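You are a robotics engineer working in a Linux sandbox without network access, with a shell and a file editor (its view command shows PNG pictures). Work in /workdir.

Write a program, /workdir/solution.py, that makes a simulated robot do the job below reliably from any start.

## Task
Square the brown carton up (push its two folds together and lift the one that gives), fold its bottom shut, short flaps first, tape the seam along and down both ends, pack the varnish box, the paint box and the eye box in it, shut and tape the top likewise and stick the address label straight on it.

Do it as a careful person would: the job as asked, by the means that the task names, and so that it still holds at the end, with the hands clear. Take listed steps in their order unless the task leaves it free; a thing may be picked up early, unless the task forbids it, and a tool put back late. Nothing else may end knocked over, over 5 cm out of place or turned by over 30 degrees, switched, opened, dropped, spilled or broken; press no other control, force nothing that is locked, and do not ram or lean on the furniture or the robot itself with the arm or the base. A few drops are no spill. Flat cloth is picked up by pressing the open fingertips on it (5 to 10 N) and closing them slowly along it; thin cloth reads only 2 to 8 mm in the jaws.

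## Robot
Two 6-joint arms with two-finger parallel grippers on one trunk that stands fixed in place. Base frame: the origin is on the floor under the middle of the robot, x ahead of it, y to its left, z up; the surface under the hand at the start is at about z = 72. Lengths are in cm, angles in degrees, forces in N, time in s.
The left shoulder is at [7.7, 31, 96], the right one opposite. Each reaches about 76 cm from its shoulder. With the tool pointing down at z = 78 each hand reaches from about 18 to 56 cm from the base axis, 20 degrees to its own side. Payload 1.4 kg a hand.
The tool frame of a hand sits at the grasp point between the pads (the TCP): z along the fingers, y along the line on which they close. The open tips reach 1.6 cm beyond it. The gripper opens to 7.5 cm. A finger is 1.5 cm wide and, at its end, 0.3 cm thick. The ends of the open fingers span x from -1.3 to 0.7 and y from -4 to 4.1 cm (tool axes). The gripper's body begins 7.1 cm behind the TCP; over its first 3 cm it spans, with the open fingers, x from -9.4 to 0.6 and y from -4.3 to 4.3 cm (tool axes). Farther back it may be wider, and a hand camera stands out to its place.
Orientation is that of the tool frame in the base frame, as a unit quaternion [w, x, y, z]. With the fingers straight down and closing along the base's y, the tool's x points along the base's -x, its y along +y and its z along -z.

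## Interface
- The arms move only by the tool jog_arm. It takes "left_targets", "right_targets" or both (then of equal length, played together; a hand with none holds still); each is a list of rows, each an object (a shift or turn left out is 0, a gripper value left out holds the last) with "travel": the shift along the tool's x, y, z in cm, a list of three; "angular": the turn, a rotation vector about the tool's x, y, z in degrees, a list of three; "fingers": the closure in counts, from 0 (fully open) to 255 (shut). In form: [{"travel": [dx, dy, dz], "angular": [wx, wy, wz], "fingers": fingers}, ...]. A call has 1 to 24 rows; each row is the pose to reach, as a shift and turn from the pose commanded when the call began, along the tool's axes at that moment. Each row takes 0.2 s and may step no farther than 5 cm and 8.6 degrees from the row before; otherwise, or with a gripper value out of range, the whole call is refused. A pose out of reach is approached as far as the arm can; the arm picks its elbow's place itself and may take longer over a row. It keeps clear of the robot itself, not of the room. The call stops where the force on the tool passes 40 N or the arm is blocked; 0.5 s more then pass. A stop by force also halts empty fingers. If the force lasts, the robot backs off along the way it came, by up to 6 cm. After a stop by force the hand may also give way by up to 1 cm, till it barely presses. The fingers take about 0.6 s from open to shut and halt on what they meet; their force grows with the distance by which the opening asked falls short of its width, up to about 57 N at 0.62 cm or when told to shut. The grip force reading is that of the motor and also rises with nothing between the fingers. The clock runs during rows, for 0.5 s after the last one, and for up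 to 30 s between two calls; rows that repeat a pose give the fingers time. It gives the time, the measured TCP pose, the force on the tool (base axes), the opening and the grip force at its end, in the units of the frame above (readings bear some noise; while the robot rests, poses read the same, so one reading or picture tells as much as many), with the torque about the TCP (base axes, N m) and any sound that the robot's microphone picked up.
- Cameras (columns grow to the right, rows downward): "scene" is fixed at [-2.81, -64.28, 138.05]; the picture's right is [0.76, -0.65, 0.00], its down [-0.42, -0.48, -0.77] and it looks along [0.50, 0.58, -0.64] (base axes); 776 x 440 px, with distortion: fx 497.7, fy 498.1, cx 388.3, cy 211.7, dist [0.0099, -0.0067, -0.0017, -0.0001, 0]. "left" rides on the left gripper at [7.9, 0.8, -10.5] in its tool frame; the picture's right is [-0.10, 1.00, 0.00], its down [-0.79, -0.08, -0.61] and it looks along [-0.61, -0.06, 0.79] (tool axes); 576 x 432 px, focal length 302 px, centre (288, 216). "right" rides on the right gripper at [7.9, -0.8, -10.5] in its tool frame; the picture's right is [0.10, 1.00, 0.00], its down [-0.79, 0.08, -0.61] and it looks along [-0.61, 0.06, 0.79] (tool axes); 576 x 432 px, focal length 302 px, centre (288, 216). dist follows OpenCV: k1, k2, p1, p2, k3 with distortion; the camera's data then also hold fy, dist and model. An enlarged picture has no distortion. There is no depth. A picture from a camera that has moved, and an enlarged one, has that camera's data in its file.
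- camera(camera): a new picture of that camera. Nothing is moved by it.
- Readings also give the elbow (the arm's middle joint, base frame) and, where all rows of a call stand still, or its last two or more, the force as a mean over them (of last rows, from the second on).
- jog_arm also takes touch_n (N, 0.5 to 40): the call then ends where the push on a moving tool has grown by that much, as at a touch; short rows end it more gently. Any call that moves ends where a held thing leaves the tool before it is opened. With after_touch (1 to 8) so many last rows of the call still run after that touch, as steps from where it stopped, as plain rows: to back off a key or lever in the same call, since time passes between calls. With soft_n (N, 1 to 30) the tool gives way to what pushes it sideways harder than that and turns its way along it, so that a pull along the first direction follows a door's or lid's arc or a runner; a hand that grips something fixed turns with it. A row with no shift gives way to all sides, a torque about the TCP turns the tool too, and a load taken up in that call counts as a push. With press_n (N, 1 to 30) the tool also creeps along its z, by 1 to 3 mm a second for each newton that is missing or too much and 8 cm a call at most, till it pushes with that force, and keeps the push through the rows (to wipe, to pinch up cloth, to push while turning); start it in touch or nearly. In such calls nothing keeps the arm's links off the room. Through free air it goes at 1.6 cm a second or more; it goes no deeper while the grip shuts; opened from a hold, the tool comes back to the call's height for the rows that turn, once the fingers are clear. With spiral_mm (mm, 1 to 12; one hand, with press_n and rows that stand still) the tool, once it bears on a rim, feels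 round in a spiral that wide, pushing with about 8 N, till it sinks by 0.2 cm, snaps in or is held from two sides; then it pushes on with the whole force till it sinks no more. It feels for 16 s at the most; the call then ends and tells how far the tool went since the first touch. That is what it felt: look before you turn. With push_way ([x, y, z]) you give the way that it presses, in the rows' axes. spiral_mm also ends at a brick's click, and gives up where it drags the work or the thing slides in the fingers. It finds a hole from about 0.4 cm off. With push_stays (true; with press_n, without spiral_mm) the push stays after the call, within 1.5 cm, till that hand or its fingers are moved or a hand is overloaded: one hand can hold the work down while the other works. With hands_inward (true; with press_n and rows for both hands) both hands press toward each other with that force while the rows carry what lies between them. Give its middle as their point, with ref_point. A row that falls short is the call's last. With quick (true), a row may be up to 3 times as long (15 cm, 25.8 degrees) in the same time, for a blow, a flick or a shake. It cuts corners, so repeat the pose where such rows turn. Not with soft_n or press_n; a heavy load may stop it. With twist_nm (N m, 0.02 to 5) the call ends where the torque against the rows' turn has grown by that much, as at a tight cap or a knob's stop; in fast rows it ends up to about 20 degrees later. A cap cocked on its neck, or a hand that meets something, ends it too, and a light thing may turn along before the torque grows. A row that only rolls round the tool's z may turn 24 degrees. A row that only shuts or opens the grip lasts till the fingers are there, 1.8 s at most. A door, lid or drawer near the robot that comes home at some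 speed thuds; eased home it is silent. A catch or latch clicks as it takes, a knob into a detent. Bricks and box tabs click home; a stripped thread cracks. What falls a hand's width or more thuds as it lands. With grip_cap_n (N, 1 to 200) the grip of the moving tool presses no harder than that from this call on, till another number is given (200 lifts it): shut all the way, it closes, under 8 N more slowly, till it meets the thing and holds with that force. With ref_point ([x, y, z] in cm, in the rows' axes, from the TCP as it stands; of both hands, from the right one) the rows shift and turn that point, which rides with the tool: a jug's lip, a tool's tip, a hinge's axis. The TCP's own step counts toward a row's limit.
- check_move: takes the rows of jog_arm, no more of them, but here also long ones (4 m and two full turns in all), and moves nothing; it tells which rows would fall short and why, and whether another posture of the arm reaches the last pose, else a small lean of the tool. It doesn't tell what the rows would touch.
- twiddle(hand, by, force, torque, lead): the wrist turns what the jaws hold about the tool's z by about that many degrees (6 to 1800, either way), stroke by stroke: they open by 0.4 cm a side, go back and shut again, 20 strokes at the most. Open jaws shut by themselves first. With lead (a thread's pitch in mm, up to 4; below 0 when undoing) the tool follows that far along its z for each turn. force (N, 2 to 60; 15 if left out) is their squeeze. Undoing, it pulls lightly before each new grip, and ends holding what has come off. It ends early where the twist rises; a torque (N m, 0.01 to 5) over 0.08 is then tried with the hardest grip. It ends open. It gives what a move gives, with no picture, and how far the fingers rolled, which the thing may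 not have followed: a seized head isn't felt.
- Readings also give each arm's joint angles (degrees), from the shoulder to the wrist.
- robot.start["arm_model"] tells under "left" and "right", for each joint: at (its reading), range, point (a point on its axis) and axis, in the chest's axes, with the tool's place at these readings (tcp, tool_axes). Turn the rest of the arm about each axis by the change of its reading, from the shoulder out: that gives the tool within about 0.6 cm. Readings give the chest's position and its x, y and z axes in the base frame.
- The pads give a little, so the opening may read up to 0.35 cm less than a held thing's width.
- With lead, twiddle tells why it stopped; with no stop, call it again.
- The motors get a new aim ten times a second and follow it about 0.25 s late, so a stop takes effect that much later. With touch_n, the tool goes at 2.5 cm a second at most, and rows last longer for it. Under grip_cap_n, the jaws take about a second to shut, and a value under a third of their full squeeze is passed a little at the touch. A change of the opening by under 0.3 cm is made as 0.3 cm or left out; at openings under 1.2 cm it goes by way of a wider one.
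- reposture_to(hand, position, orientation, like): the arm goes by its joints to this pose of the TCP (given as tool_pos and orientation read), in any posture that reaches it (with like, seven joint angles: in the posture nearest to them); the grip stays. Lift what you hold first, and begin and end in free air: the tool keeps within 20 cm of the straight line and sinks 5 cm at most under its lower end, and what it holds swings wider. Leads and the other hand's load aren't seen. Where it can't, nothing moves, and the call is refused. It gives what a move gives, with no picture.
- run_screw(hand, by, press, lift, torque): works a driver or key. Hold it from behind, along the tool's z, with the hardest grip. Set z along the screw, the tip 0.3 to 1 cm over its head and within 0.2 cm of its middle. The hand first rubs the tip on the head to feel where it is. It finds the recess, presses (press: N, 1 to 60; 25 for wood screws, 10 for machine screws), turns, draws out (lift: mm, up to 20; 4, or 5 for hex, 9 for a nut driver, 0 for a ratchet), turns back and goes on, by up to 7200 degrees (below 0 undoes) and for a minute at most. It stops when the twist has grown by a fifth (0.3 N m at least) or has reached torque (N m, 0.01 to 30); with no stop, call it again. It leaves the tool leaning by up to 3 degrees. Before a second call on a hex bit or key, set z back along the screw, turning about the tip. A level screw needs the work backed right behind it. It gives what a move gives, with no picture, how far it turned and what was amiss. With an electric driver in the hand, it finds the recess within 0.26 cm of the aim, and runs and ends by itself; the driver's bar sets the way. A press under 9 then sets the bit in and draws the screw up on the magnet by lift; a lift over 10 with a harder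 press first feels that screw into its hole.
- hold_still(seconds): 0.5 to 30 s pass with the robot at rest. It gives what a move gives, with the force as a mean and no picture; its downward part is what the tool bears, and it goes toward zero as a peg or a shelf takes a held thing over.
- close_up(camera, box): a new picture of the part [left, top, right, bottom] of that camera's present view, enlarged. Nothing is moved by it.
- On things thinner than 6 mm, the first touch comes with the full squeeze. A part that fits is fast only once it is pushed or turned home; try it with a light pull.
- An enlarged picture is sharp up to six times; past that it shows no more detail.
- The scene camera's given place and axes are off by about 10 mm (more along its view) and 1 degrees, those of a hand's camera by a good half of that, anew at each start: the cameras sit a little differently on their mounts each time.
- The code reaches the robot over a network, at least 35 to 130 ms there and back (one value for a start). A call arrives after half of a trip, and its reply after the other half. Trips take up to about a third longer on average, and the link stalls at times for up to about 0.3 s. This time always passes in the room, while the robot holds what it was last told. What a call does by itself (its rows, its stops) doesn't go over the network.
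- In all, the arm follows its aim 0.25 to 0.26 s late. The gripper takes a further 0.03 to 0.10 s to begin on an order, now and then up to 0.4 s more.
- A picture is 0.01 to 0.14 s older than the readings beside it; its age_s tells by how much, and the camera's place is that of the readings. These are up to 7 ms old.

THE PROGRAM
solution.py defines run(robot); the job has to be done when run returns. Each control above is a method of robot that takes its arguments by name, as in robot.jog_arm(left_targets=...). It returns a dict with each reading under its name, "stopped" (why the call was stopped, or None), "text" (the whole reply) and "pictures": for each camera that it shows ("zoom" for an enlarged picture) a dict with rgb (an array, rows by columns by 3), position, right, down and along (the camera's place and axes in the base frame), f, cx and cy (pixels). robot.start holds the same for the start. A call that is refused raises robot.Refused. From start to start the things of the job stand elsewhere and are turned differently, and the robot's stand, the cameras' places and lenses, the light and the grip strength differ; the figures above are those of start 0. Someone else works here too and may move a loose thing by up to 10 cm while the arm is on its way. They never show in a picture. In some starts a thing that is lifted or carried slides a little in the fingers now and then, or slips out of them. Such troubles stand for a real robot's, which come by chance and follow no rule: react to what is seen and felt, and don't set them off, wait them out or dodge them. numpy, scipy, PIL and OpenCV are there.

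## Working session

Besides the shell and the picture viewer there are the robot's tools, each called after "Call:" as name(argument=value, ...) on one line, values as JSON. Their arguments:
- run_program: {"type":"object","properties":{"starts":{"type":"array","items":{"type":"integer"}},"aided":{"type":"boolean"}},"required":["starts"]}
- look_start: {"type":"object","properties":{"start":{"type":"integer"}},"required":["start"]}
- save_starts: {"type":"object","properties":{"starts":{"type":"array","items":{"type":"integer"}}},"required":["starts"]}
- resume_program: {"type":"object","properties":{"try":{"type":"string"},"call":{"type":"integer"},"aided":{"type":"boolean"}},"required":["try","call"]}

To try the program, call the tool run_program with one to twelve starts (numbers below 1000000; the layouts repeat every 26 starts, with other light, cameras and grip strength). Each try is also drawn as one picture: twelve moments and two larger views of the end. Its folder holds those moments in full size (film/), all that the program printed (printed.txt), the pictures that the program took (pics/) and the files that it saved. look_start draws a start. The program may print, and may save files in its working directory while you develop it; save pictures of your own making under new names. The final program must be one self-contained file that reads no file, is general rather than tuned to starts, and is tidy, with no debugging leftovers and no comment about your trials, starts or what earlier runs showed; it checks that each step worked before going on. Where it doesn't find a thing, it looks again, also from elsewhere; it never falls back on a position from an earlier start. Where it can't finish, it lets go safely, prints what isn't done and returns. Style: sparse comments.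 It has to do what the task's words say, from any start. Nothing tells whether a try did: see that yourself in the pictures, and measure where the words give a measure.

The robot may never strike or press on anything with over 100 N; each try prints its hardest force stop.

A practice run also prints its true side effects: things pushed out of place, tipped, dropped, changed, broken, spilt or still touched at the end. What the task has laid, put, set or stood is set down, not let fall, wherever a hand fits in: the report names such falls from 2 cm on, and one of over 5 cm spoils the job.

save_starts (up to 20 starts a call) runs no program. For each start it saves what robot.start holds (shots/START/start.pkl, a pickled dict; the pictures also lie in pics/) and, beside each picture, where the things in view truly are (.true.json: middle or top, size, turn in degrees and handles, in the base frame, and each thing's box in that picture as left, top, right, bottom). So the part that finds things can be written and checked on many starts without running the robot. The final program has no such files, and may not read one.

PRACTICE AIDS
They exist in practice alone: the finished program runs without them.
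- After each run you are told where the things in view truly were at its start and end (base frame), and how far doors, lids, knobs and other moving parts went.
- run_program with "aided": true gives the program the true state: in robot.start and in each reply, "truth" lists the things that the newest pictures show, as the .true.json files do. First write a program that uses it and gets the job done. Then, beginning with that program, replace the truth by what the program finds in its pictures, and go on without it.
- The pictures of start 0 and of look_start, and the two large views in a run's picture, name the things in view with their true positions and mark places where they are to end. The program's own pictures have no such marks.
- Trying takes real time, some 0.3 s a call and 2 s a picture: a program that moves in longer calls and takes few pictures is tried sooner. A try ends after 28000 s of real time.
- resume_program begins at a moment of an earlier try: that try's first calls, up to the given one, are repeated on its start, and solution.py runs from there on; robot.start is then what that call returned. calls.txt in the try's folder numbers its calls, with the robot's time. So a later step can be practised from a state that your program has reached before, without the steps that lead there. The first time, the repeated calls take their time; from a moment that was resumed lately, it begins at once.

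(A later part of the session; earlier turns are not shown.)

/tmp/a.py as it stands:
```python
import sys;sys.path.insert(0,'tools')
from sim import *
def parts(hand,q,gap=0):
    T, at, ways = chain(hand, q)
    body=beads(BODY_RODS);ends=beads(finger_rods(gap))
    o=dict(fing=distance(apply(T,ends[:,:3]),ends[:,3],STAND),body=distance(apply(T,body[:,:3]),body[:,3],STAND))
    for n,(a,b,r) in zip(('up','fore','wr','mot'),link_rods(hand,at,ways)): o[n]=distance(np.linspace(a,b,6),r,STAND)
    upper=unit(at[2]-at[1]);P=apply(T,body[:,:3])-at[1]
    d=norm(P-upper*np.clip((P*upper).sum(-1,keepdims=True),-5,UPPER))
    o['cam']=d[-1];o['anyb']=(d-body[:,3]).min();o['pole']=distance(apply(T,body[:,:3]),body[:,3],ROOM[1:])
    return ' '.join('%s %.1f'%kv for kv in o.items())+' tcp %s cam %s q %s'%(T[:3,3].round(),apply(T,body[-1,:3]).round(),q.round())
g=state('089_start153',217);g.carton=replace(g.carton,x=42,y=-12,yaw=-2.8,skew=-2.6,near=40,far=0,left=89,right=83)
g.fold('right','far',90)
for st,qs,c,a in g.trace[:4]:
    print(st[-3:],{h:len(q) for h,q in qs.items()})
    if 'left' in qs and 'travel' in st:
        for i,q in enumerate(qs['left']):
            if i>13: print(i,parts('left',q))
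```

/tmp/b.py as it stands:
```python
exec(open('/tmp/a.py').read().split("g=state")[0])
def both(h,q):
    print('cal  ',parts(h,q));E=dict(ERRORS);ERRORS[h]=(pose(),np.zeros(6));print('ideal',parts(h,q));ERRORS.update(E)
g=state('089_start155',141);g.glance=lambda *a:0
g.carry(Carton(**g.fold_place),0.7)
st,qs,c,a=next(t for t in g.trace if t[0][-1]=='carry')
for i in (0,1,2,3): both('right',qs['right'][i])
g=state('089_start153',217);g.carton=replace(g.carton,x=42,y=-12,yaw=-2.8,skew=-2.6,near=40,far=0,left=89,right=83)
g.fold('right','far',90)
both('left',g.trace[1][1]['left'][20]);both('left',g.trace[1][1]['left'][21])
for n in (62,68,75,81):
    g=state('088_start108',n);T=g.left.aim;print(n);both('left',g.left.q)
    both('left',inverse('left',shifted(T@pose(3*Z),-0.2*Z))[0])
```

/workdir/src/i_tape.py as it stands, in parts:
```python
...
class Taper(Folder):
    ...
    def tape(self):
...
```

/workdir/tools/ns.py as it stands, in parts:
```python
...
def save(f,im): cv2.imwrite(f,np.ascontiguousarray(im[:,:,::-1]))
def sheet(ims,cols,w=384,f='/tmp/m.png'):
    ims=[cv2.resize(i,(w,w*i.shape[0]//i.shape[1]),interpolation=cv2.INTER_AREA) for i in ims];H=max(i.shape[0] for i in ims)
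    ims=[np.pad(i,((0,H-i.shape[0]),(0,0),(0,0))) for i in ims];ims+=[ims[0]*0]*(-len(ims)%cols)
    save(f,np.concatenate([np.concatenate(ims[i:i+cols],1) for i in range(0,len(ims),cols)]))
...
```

```bash
cd /workdir && ls runs/093_start157/ runs/093_start157/film; for f in runs/093*/out.txt; do echo -n "${f:14:3} "; grep -A30 "> fold left near" $f | grep -m1 SEEN | sed -E 's/.*skew [-0-9.]+ (n[0-9]+ f[0-9]+).*up [-0-9.]+ /\1 /'; echo -n; done; grep -c "> fold left near" runs/093*/out.txt | tr '\n' ' '; grep -h "  label\|   rub" runs/093_start169/out.txt runs/093_start157/out.txt | cut -c1-120
```

```text
runs/093_start157/:
calls.txt
film
film.png
log.pkl
out.txt
pics
printed.txt
solution.py

runs/093_start157/film:
00_0s.png
01_165s.png
02_316s.png
03_570s.png
04_843s.png
05_961s.png
06_1073s.png
07_1197s.png
08_1345s.png
09_1462s.png
10_1515s.png
11_1580s.png
157 n48 f44 Bb=43 Bf=45 Bl=86 Br=87
158 n44 f45 Bb=44 Bf=45 Bl=87 Br=86
159 n48 f44 Bb=44 Bf=45 Bl=86 Br=86
161 n48 f42 Bb=42 Bf=44 Bl=86 Br=86
167 n45 f43 Bb=43 Bf=41 Bl=86 Br=86
169 171 n52 f39 Bb=40 Bf=48 Bl=87 Br=87
172 173 n49 f42 Bb=41 Bf=49 Bl=87 Br=87
174 n51 f42 Bb=42 Bf=47 Bl=86 Br=87
178 n47 f44 Bb=43 Bf=44 Bl=86 Br=86
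180 n55 f47 Bb=46 Bf=50 Bl=87 Br=87
runs/093_start157/out.txt:1 runs/093_start158/out.txt:1 runs/093_start159/out.txt:1 runs/093_start161/out.txt:1 runs/093_start167/out.txt:1 runs/093_start169/out.txt:0 runs/093_start171/out.txt:1 runs/093_start172/out.txt:0 runs/093_start173/out.txt:1 runs/093_start174/out.txt:1 runs/093_start178/out.txt:1 runs/093_start180/out.txt:1   label [ 0.58  0.57  0.26 15.17] 109.00022447280884 0.5706693074183906
  label [-0.16 -0.01 -1.02  0.  ] 152.00134774436614 0.7478077265447299
   rub [-4.6  2.4  0. ] [-2.59  3.34  0.25]
   rub [-4.6  0.   0. ] [-3.14  2.38  0.28]
   rub [4.6 0.  0. ] [3.91 0.87 0.27]
   rub [ 4.6 -2.4  0. ] [ 4.05 -0.3   0.37]
   rub [-4.6 -2.4  0. ] [-3.02 -1.51  0.31]
  label [-0.37 -0.07  2.75 16.74] 72.89095383401357 0.7915017788835581
  label [-0.11 -0.15 -0.92  0.  ] 112.14703803592955 0.6961435861049146
   rub [-4.6  2.4  0. ] [-3.82  2.48 -0.02]
   rub [-4.6  0.   0. ] [-4.04  0.65  0.03]
   rub [4.6 0.  0. ] [ 4.7  -0.18 -0.04]
   rub [ 4.6 -2.4  0. ] [ 4.9  -1.84  0.04]
   rub [-4.6 -2.4  0. ] [-4.   -2.49  0.01]
```

```bash
cd /workdir && cat > tools/ends.py <<'EOF'
"""ends.py TRY: for each start, the last hand-camera picture of the label and the two end views of the top tape."""
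import sys,glob,cv2,numpy as np
ims=[]
for d in sorted(glob.glob(f'/workdir/runs/{sys.argv[1]}_*')):
    f=sorted(glob.glob(d+'/film/*'))
    im=cv2.imread(f[int(sys.argv[2]) if len(sys.argv)>2 else -1]);im=cv2.resize(im,(480,480*im.shape[0]//im.shape[1]),interpolation=cv2.INTER_AREA)
    cv2.putText(im,d.split('start')[-1],(4,18),0,.6,(0,0,255),2);ims.append(im)
ims+=[ims[0]*0]*(-len(ims)%4)
cv2.imwrite('/tmp/m.png',np.concatenate([np.concatenate(ims[i:i+4],1) for i in range(0,len(ims),4)]))
EOF
python3 tools/ends.py 093
```

```text
(no output)
```

View /tmp/m.png

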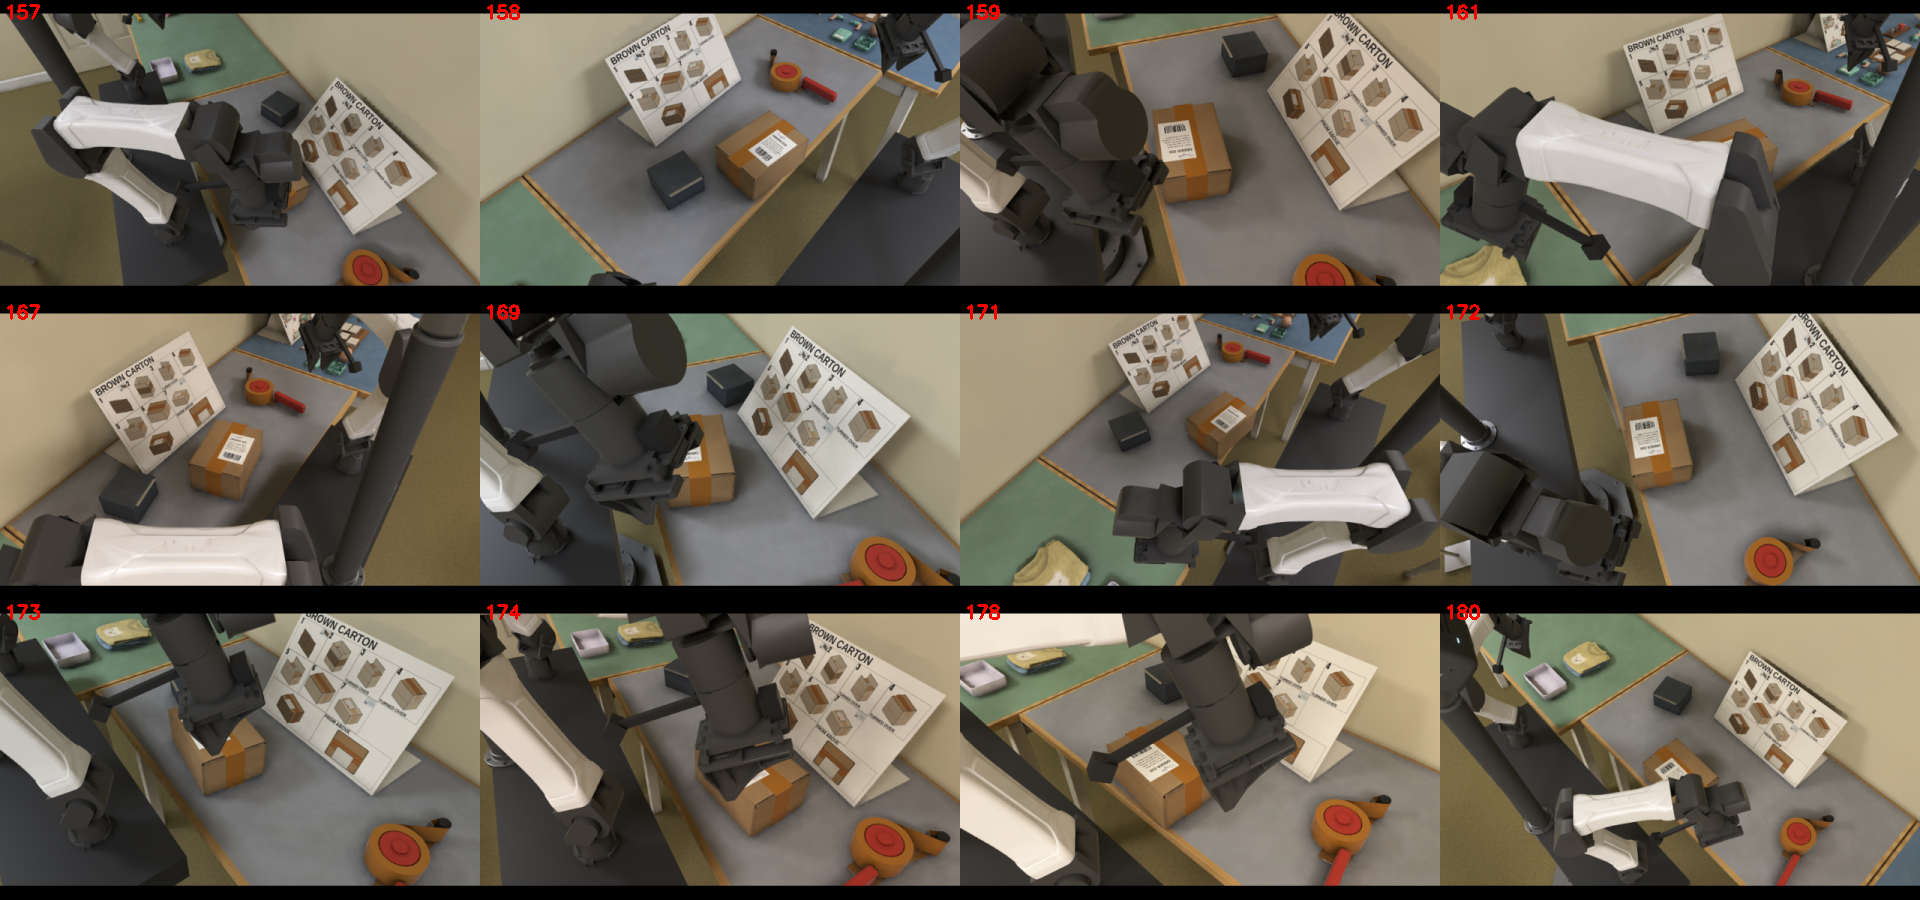

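```bash
cd /workdir && wc -l src/*.py && cat tools/b.py && cat exp/full.py && grep -n "print(\|G\[\|DRY\|\.lack\|felt\|USUAL_GRIP\|WIDTH" src/*.py
```

```text
   187 src/a_kin.py
   144 src/b_plan.py
   172 src/c_rig.py
   156 src/d_sight.py
   358 src/e_fit.py
   142 src/f_world.py
   230 src/g_move.py
   241 src/h_fold.py
   197 src/i_tape.py
    80 src/j_pack.py
   137 src/k_label.py
    64 src/l_job.py
  2108 total
import sys,pickle,glob
# usage: b.py exp.py [try stage [as-stage]]
st=''
if len(sys.argv)>2:
    d=glob.glob(f'/workdir/runs/{sys.argv[2]}*')[0]
    f=open(d+'/log.pkl','rb')
    while True:
        e=pickle.load(f)
        if e['stage']==sys.argv[3] or str(e['n'])==sys.argv[3]: break
    e['stage']=sys.argv[-1]
    st=pickle.dumps(e).hex();print(d.split('/')[-1],'call',e['n'])
src=''.join(open(f).read() for f in sorted(glob.glob('/workdir/src/*.py')))+f"\nSTATE='{st}'\n"+open('/workdir/dev.py').read()
for p in sys.argv[1].split(','): src+='\n'+open('/workdir/'+p).read()
open('/workdir/solution.py','w').write(src)
compile(src,'s','exec')

def _init(e, *a):
    Exception.__init__(e, *a)
    print('TROUBLE', G['n'], *a, [f.name for f in traceback.extract_stack() if f.name not in ('<lambda>', 'f', '_init', 'run', 'attempt', 'stage')][-5:])
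Halt.__init__ = _init

@patch(Mover)
def release(g, old, hand, goal, *a):
    if g.carton: G['goal'] = inv(g.carton.at) @ goal
    old(g, hand, goal, *a)

@patch(Packer)
def note_if_packed(g, old, box):
    ok = old(g, box)
    if not DRY:
        t = G.get('now', {}).get(box.name)
        print('  inside', box.inside, t and (apply(inv(g.carton.at) @ G['gauge'], t['centre']).round(1), t['yaw'], t['tilt']))
    return ok

@patch(Taper)
def bare_spots(g, old):
    if DRY: return []
    bare = old(g)
    print(G['n'], 'bare', bare[:, 1:].tolist())
    return bare

if DRY:
    fit = lambda v, m, c, guess, *a, **k: (vec(*guess), 99, 1)
    Job.recover = lambda g: 1 / 0

def stage(k):
    def f(g):
        trouble = g.attempt([*(s for _, s in g.steps()), g.let_go][k])
        if trouble: raise trouble
    return f
run = staged(Job, [(n, stage(k)) for k, n in enumerate('survey square stand seal1 turn pack seal2 label gun clear'.split())])

@patch(Taper)
def hold_shut(g, old):
    try:
        old(g)
    finally:
        print('  hold', apply(inv(g.carton.rim), g.left.tip).round(1), g.left.gap)

@patch(Taper)
def stroke(g, old):
    G['mem']['roll'] = []
    try:
        old(g)
    finally:
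        if DRY:
            c = g.carton; g.carton = replace(c, x=c.x + 2.8, y=c.y - 3.2, yaw=c.yaw + 9)
        else:
            print('  roll', ' '.join('%.0f,%.0f:%.1f/%.1f/%.1f' % r[:5] for r in G['mem']['roll'] if max(map(abs, r[2:5])) > 1.4 and r[1] != -5.5), 'trim', np.round(G['mem']['roll'][-1][5:], 1))

if DRY:
    @patch(Folder)
    def fold(g, old, hand, name, end):
        old(g, hand, name, end)
        if name == 'far': g.carton = replace(g.carton, near=33, far=43)
    Carton.tape_shown = lambda c, v: np.ones(len(LANE))
src/c_rig.py:76:    def felt(self):
src/c_rig.py:152:        way, self.lack = route(hand, arm.q, inverse(hand, T)[0], max(arm.gap, gap or 0), [*avoid, *self.other(hand)], arm.load, self.edge + 5 if arm.held else -99)
src/i_tape.py:17:USUAL_GRIP = handle_grips(25, 1, -7)
src/i_tape.py:84:            G['mem'].setdefault('roll', []).append((y, z, *miss, *trim))
src/i_tape.py:161:        keys, load = rim @ STROKE @ USUAL_GRIP, carried(GUN_RODS, USUAL_GRIP)
src/i_tape.py:166:        print('  tape place', *place.values())
src/i_tape.py:186:            print('The tape may not cover the whole seam.')
src/k_label.py:5:LENGTH, WIDTH = 11.4, 7.6
src/k_label.py:20:        faces.append(apply(T[:, None], cuboid((0, -WIDTH / 2, 0), (LENGTH / 3, WIDTH / 2, 0))[5]))
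src/k_label.py:42:        print('  label', P, area, like)
src/k_label.py:88:        self.go('left', goal @ shifted(pinch(LAYING_DIP, roll), LAYING[0]), pace=0.6)
src/k_label.py:104:        self.line(over(*LEAVING[0]), gaps={'left': 1.4}, rest=3)
src/k_label.py:105:        self.line(over(*LEAVING[1]), step=0.6)
src/k_label.py:106:        self.line({**over(*LEAVING[2]), 'right': wiper(1, 0, 5)}, step=1)
src/k_label.py:123:            print('   rub', b, apply(inv(label), self.right.tip))
src/k_label.py:137:            print('The label is not quite straight.')
src/l_job.py:60:            print(f'Not done, because {trouble}:', '; '.join(name for name, _ in steps[k:]))
src/l_job.py:64:        print(f'The hands are not clear, because {trouble}.')
```

```bash
cd /workdir && cat dev.py && python3 -c "import pyflakes"
```

```text
# ---- development only
import pickle, time, traceback, dataclasses
np.set_printoptions(precision=2, suppress=True, linewidth=190)
DRY = globals().get("DRY", False)
G = dict(n=0, truth={}, gauge=pose(), mem={}, clock=0)


def print(*a):
    with open('out.txt', 'a') as f:
        f.write(' '.join(str(x) for x in a) + '\n')


def patch(cls):
    def deco(f):
        old = getattr(cls, f.__name__)
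        setattr(cls, f.__name__, lambda s, *a, **k: f(s, old, *a, **k))
    return deco


def state_of(g):
    arms = {h: {k: (v.name if k == 'held' and v else v) for k, v in vars(a).items()} for h, a in g.arms.items()}
    plain = {k: v for k, v in vars(g).items() if k in ('mounts', 'greys', 'edge', 'side', 'fold_place', 'pinched', 'label_at', 'overhead', 'sealed')}
    return dict(G={k: G[k] for k in ('n', 'gauge', 'mem', 'clock')}, errors=dict(ERRORS), arms=arms, plain=plain, things={n: t.at for n, t in g.things.items()},
                extra={n: {k: getattr(t, k) for k in ('home', 'taken_from', 'inside')} for n, t in g.things.items()}, carton=g.carton and dataclasses.asdict(g.carton))


def restore(g, st):
    g.side = 35
    G.update(st['G']); ERRORS.update(st['errors']); vars(g).update(st['plain'])
    for h, a in st['arms'].items():
        vars(g.arms[h]).update(a, held=g.things.get(a['held']))
    for n, at in st['things'].items():
        g.things[n].at = at
        vars(g.things[n]).update(st.get('extra', {}).get(n, {}))
    g.carton = st['carton'] and Carton(**st['carton'])


def note(g, cam=None, stage=None):
    if DRY:
        return
    r = {k: v for k, v in G['last'].items() if k not in ('pictures', 'text')} if cam else {}
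    pics = {c: {k: v for k, v in p.items() if k != 'rgb'} for c, p in G['last'].get('pictures', {}).items()} if cam else {}
    with open('log.pkl', 'ab') as f:
        pickle.dump(dict(state_of(g), n=G['n'], r=r, pics=pics, cam=cam, stage=stage), f)


@patch(Rig)
def call(g, old, name, **k):
    r = G['last'] = old(g, name, **k)
    G['n'] += 1
    G['clock'] = r.get('clock', G['clock'])
    if r.get('truth'):
        G['now'] = {t['name'].replace('brown carton ', ''): t for t in r['truth']}
        G['truth'].update(G['now'])
    short = [v for k, v in r.items() if 'out of reach' in k]
    if r.get('stopped') or short:
        print('STOP', G['n'], (r['stopped'] or short[0])[:130], [f.name for f in traceback.extract_stack() if f.name not in ('<lambda>', 'call', 'follow')][-4:])
    if name in ('camera', 'close_up'):
        note(g, k['camera'])
    return r


_best = best_path
_fit = fit


def fit(*a, **k):
    G['fit'] = _fit(*a, **k)
    return G['fit']


def best_path(paths, *a, **k):
    i, score = _best(paths, *a, **k)
    if paths and score > (12 if DRY else 12) and traceback.extract_stack()[-2].name != 'plan_peeling':
        print('  score %.0f' % score, list(paths), [f.name for f in traceback.extract_stack() if f.name not in ('<lambda>', 'choose', 'best_path')][-2:],
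              *[int(inverse(h, p[i])[1].min()) for h, p in paths.items()], *[clearance(h, inverse(h, p[i])[0], *a[1:5]).round(1) for h, p in paths.items()],
              *['z', next(iter(paths.values()))[i][0, :3, 2], 'x', next(iter(paths.values()))[i][0, :3, 0]] * DRY)
    return i, score


@patch(Rig)
def travel(g, old, hand, *a, **k):
    try:
        old(g, hand, *a, **k)
    finally:
        if g.lack > 0.8:
            print('  lack %.1f' % g.lack, hand, [f.name for f in traceback.extract_stack() if f.name not in ('<lambda>', 'travel')][-3:])


def show(g, tag='', hands=HANDS):
    for h in hands:
        a = g.arms[h]
        print('   ', G['n'], tag, h[0], a.tip, 'err', a.tip - apply(a.aim, a.point), 'felt', a.felt().round(1), 'gap', a.gap)


def true_frames():
    T, o = G['truth'], {}
    for n, k, d in (('leaflet', 'leaflet', 90), ('label feeder', 'address label', 90), ('tape gun', 'red tape gun', 0), *[(b, b, 0) for b in BOXES]):
        if k in T:
            o[n] = flat(*T[k]['centre'][:2], T[k]['yaw'] + d) @ pose(vec(2.6 * (n == 'label feeder'), 0, 0))
    if 'inside' in T:
        o['flat carton'] = flat(*T['inside']['top'][:2], T['inside']['yaw'] + 90) @ pose(vec(4.5, -7.5, 0))
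    return o


def true_carton():
    """Text on the carton's true state, in the program's frame."""
    t = G.get('now', {})
    th = next((t[k]['now'] for k in ('right wall', 'left wall') if k in t), 180 - t['back wall']['now'] if 'back wall' in t else 90)
    d, n = vec(0, -cos(th), sin(th)) * 15, vec(0, sin(th), cos(th)) * 0.175
    mid = dict(front=vec(0, 0, 0.175), left=vec(0, 10.5, 0.35) + d / 2 + n, right=vec(0, -10.5, 0.35) + d / 2 - n, back=vec(0, 0, 0.525) + d)
    P = [(vec(-4.5, 0, 7.8), t['inside']['top'])] if 'inside' in t else []
    for w, m in mid.items():
        k = 'brown carton' if w == 'front' else w + ' wall'
        if k in t:
            P.append((m, t[k]['centre']))
        for e, s in (('bottom', -1), ('top', 1)):
            if f'{w} {e} flap' in t:
                P.append((m + X * s * (5.1 if w in ('front', 'back') else 4.7), t[f'{w} {e} flap']['pivot']))
    if len(P) < 3:
        return None, 'unseen'
    A, B = np.array([p[0] for p in P]), np.array([p[1] for p in P], float)
    R = Rotation.align_vectors(B - B.mean(0), A - A.mean(0))[0].as_matrix()
    K = G['gauge'] @ pose(B.mean(0) - R @ A.mean(0), R)
    C = apply(K, d / 2 + 0.35 * Z)
    return pose(C, K[:3, :3]), '(%.1f %.1f z%.1f) yaw %.1f skew %.1f up %.2f ' % (*C, heading(K[:3, 1]) - 90, th - 90, K[2, 0]) + ' '.join(sorted(
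        '%s%s=%.0f' % (n.split()[-2][0].upper(), n[0], v['now']) for n, v in t.items() if 'flap' in n and abs(v['now']) > 2.5))


def tell(g, tag, cam='scene'):
    """A picture for the truth's sake."""
    if not DRY and G['truth']:
        g.call('camera', camera=cam)
        print('   ', G['n'], tag, true_carton()[1])


def text(c):
    return '(%.1f %.1f) yaw %.1f skew %.1f n%.0f f%.0f l%.0f r%.0f' % (c.x, c.y, c.yaw, c.skew, c.near, c.far, c.left, c.right)


@patch(Carton)
def fitted(c, old, *a, **k):
    if DRY:
        return c, 1, 999
    t0 = time.process_time()
    new, like, area = old(c, *a, **k)
    print(G['n'], 'SEEN', text(new), 'like %.2f/%.0f' % (like, area * like), '| TRUE', true_carton()[1] if G['truth'] else '')
    return new, like, area


@patch(Thing)
def match(t, old, *a, **k):
    if DRY:
        if t.name in BOXES and t.at is None:
            t.at = G['g'].carton.at @ G['goal']
        return t.at is not None
    ok = old(t, *a, **k)
    t_quality = G['fit'][1:]
    true = true_frames().get(t.name)
    if not G['mem'].get('surveyed'):
        G['mem'].setdefault('q', []).append('%s%s%.2f' % (t.name[:2], '+-'[not ok], t_quality[1]))
        return ok
    err = '' if true is None or not ok else inv(G['gauge'] @ true) @ t.at
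    print(G['n'], 'seen', t.name, ok, np.round(t_quality, 2), '' if isinstance(err, str) else 'err %.1f %.1f yaw %.1f' % (*err[:2, 3], wrap(heading(err[:3, 0]), 180)))
    return ok


@patch(World)
def survey(g, old):
    old(g)
    G['mem']['surveyed'] = True
    true = true_frames()
    names = [n for n in true if n != 'leaflet']
    if names:
        A, B = np.array([true[n][:3, 3] for n in names]), np.array([g.things[n].at[:3, 3] for n in names])
        a, b = A - A.mean(0), B - B.mean(0)
        R = rot(Z, angle(np.cross(a, b)[:, 2].sum(), (a * b).sum()))
        G['gauge'] = pose(B.mean(0) - R @ A.mean(0), R)
    print(*G['mem'].get('q', []))
    print('edge', g.edge, g.side, *['%s(%.0f,%.0f,%.0f)' % (n[:4], *t.at[:2, 3], heading(t.at[:3, 0])) +
                            ('e%.1f' % apart(G['gauge'] @ true[n], t.at)[0] if n in true else '') for n, t in g.things.items()])


for _cls, _name in [(Mover, 'carry'), (Mover, 'pick'), (Mover, 'release'), (Mover, 'slide'), (Folder, 'open_flat'), (Folder, 'fold'), (Folder, 'trap_short_flaps'), (World, 'search')]:
    def _wrap(old=getattr(_cls, _name), name=_name):
        def f(g, *a, **k):
            print(G['n'], '>', name, *[text(x) if isinstance(x, Carton) else x.name if isinstance(x, Thing) else x[:2, 3].round(1) if np.shape(x) == (4, 4) else x
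                                      for x in a if np.ndim(x) == 0 or np.shape(x) == (4, 4)])
            return old(g, *a, **k)
        return f
    setattr(_cls, _name, _wrap())


@patch(Folder)
def plan_fold(g, old, *a, **k):
    track, flank = old(g, *a, **k)
    if len(a) > 5:
        print('  flank %.0f' % flank, apply(inv(g.carton.rim), apply(track(0), END)), track(0)[:3, 2], clearance('left', inverse('left', np.array([track(0), track(50)]))[0], 0, a[5]))
    return track, flank


def staged(cls, stages):
    def run(robot):
        if STATE and 'scene' not in robot.start.get('pictures', {}):
            robot.start['pictures'] = dict(scene=dict(position=(0, 60, 138)))
        g = G['g'] = cls(robot)
        G['truth'] = {t['name'].replace('brown carton ', ''): t for t in robot.start.get('truth') or []}
        first = 0
        if STATE:
            st = pickle.loads(bytes.fromhex(STATE))
            restore(g, st)
            first = [n for n, _ in stages].index(st['stage'])
        try:
            for name, step in stages[first:]:
                print('==', name, 'call', G['n'], 't', G['clock'])
                note(g, stage=name)
                step(g)
            print('== end call', G['n'], 't', G['clock'])
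            note(g, stage='end')
        except Exception as e:
            print('HALT' if isinstance(e, Halt) else 'CRASH', repr(e), [(f.name, f.lineno) for f in traceback.extract_tb(e.__traceback__) if f.name not in ('<lambda>', 'f')][1:])
    return run
  File "<string>", line 1, in <module>
    import pyflakes
ModuleNotFoundError: No module named 'pyflakes'
```

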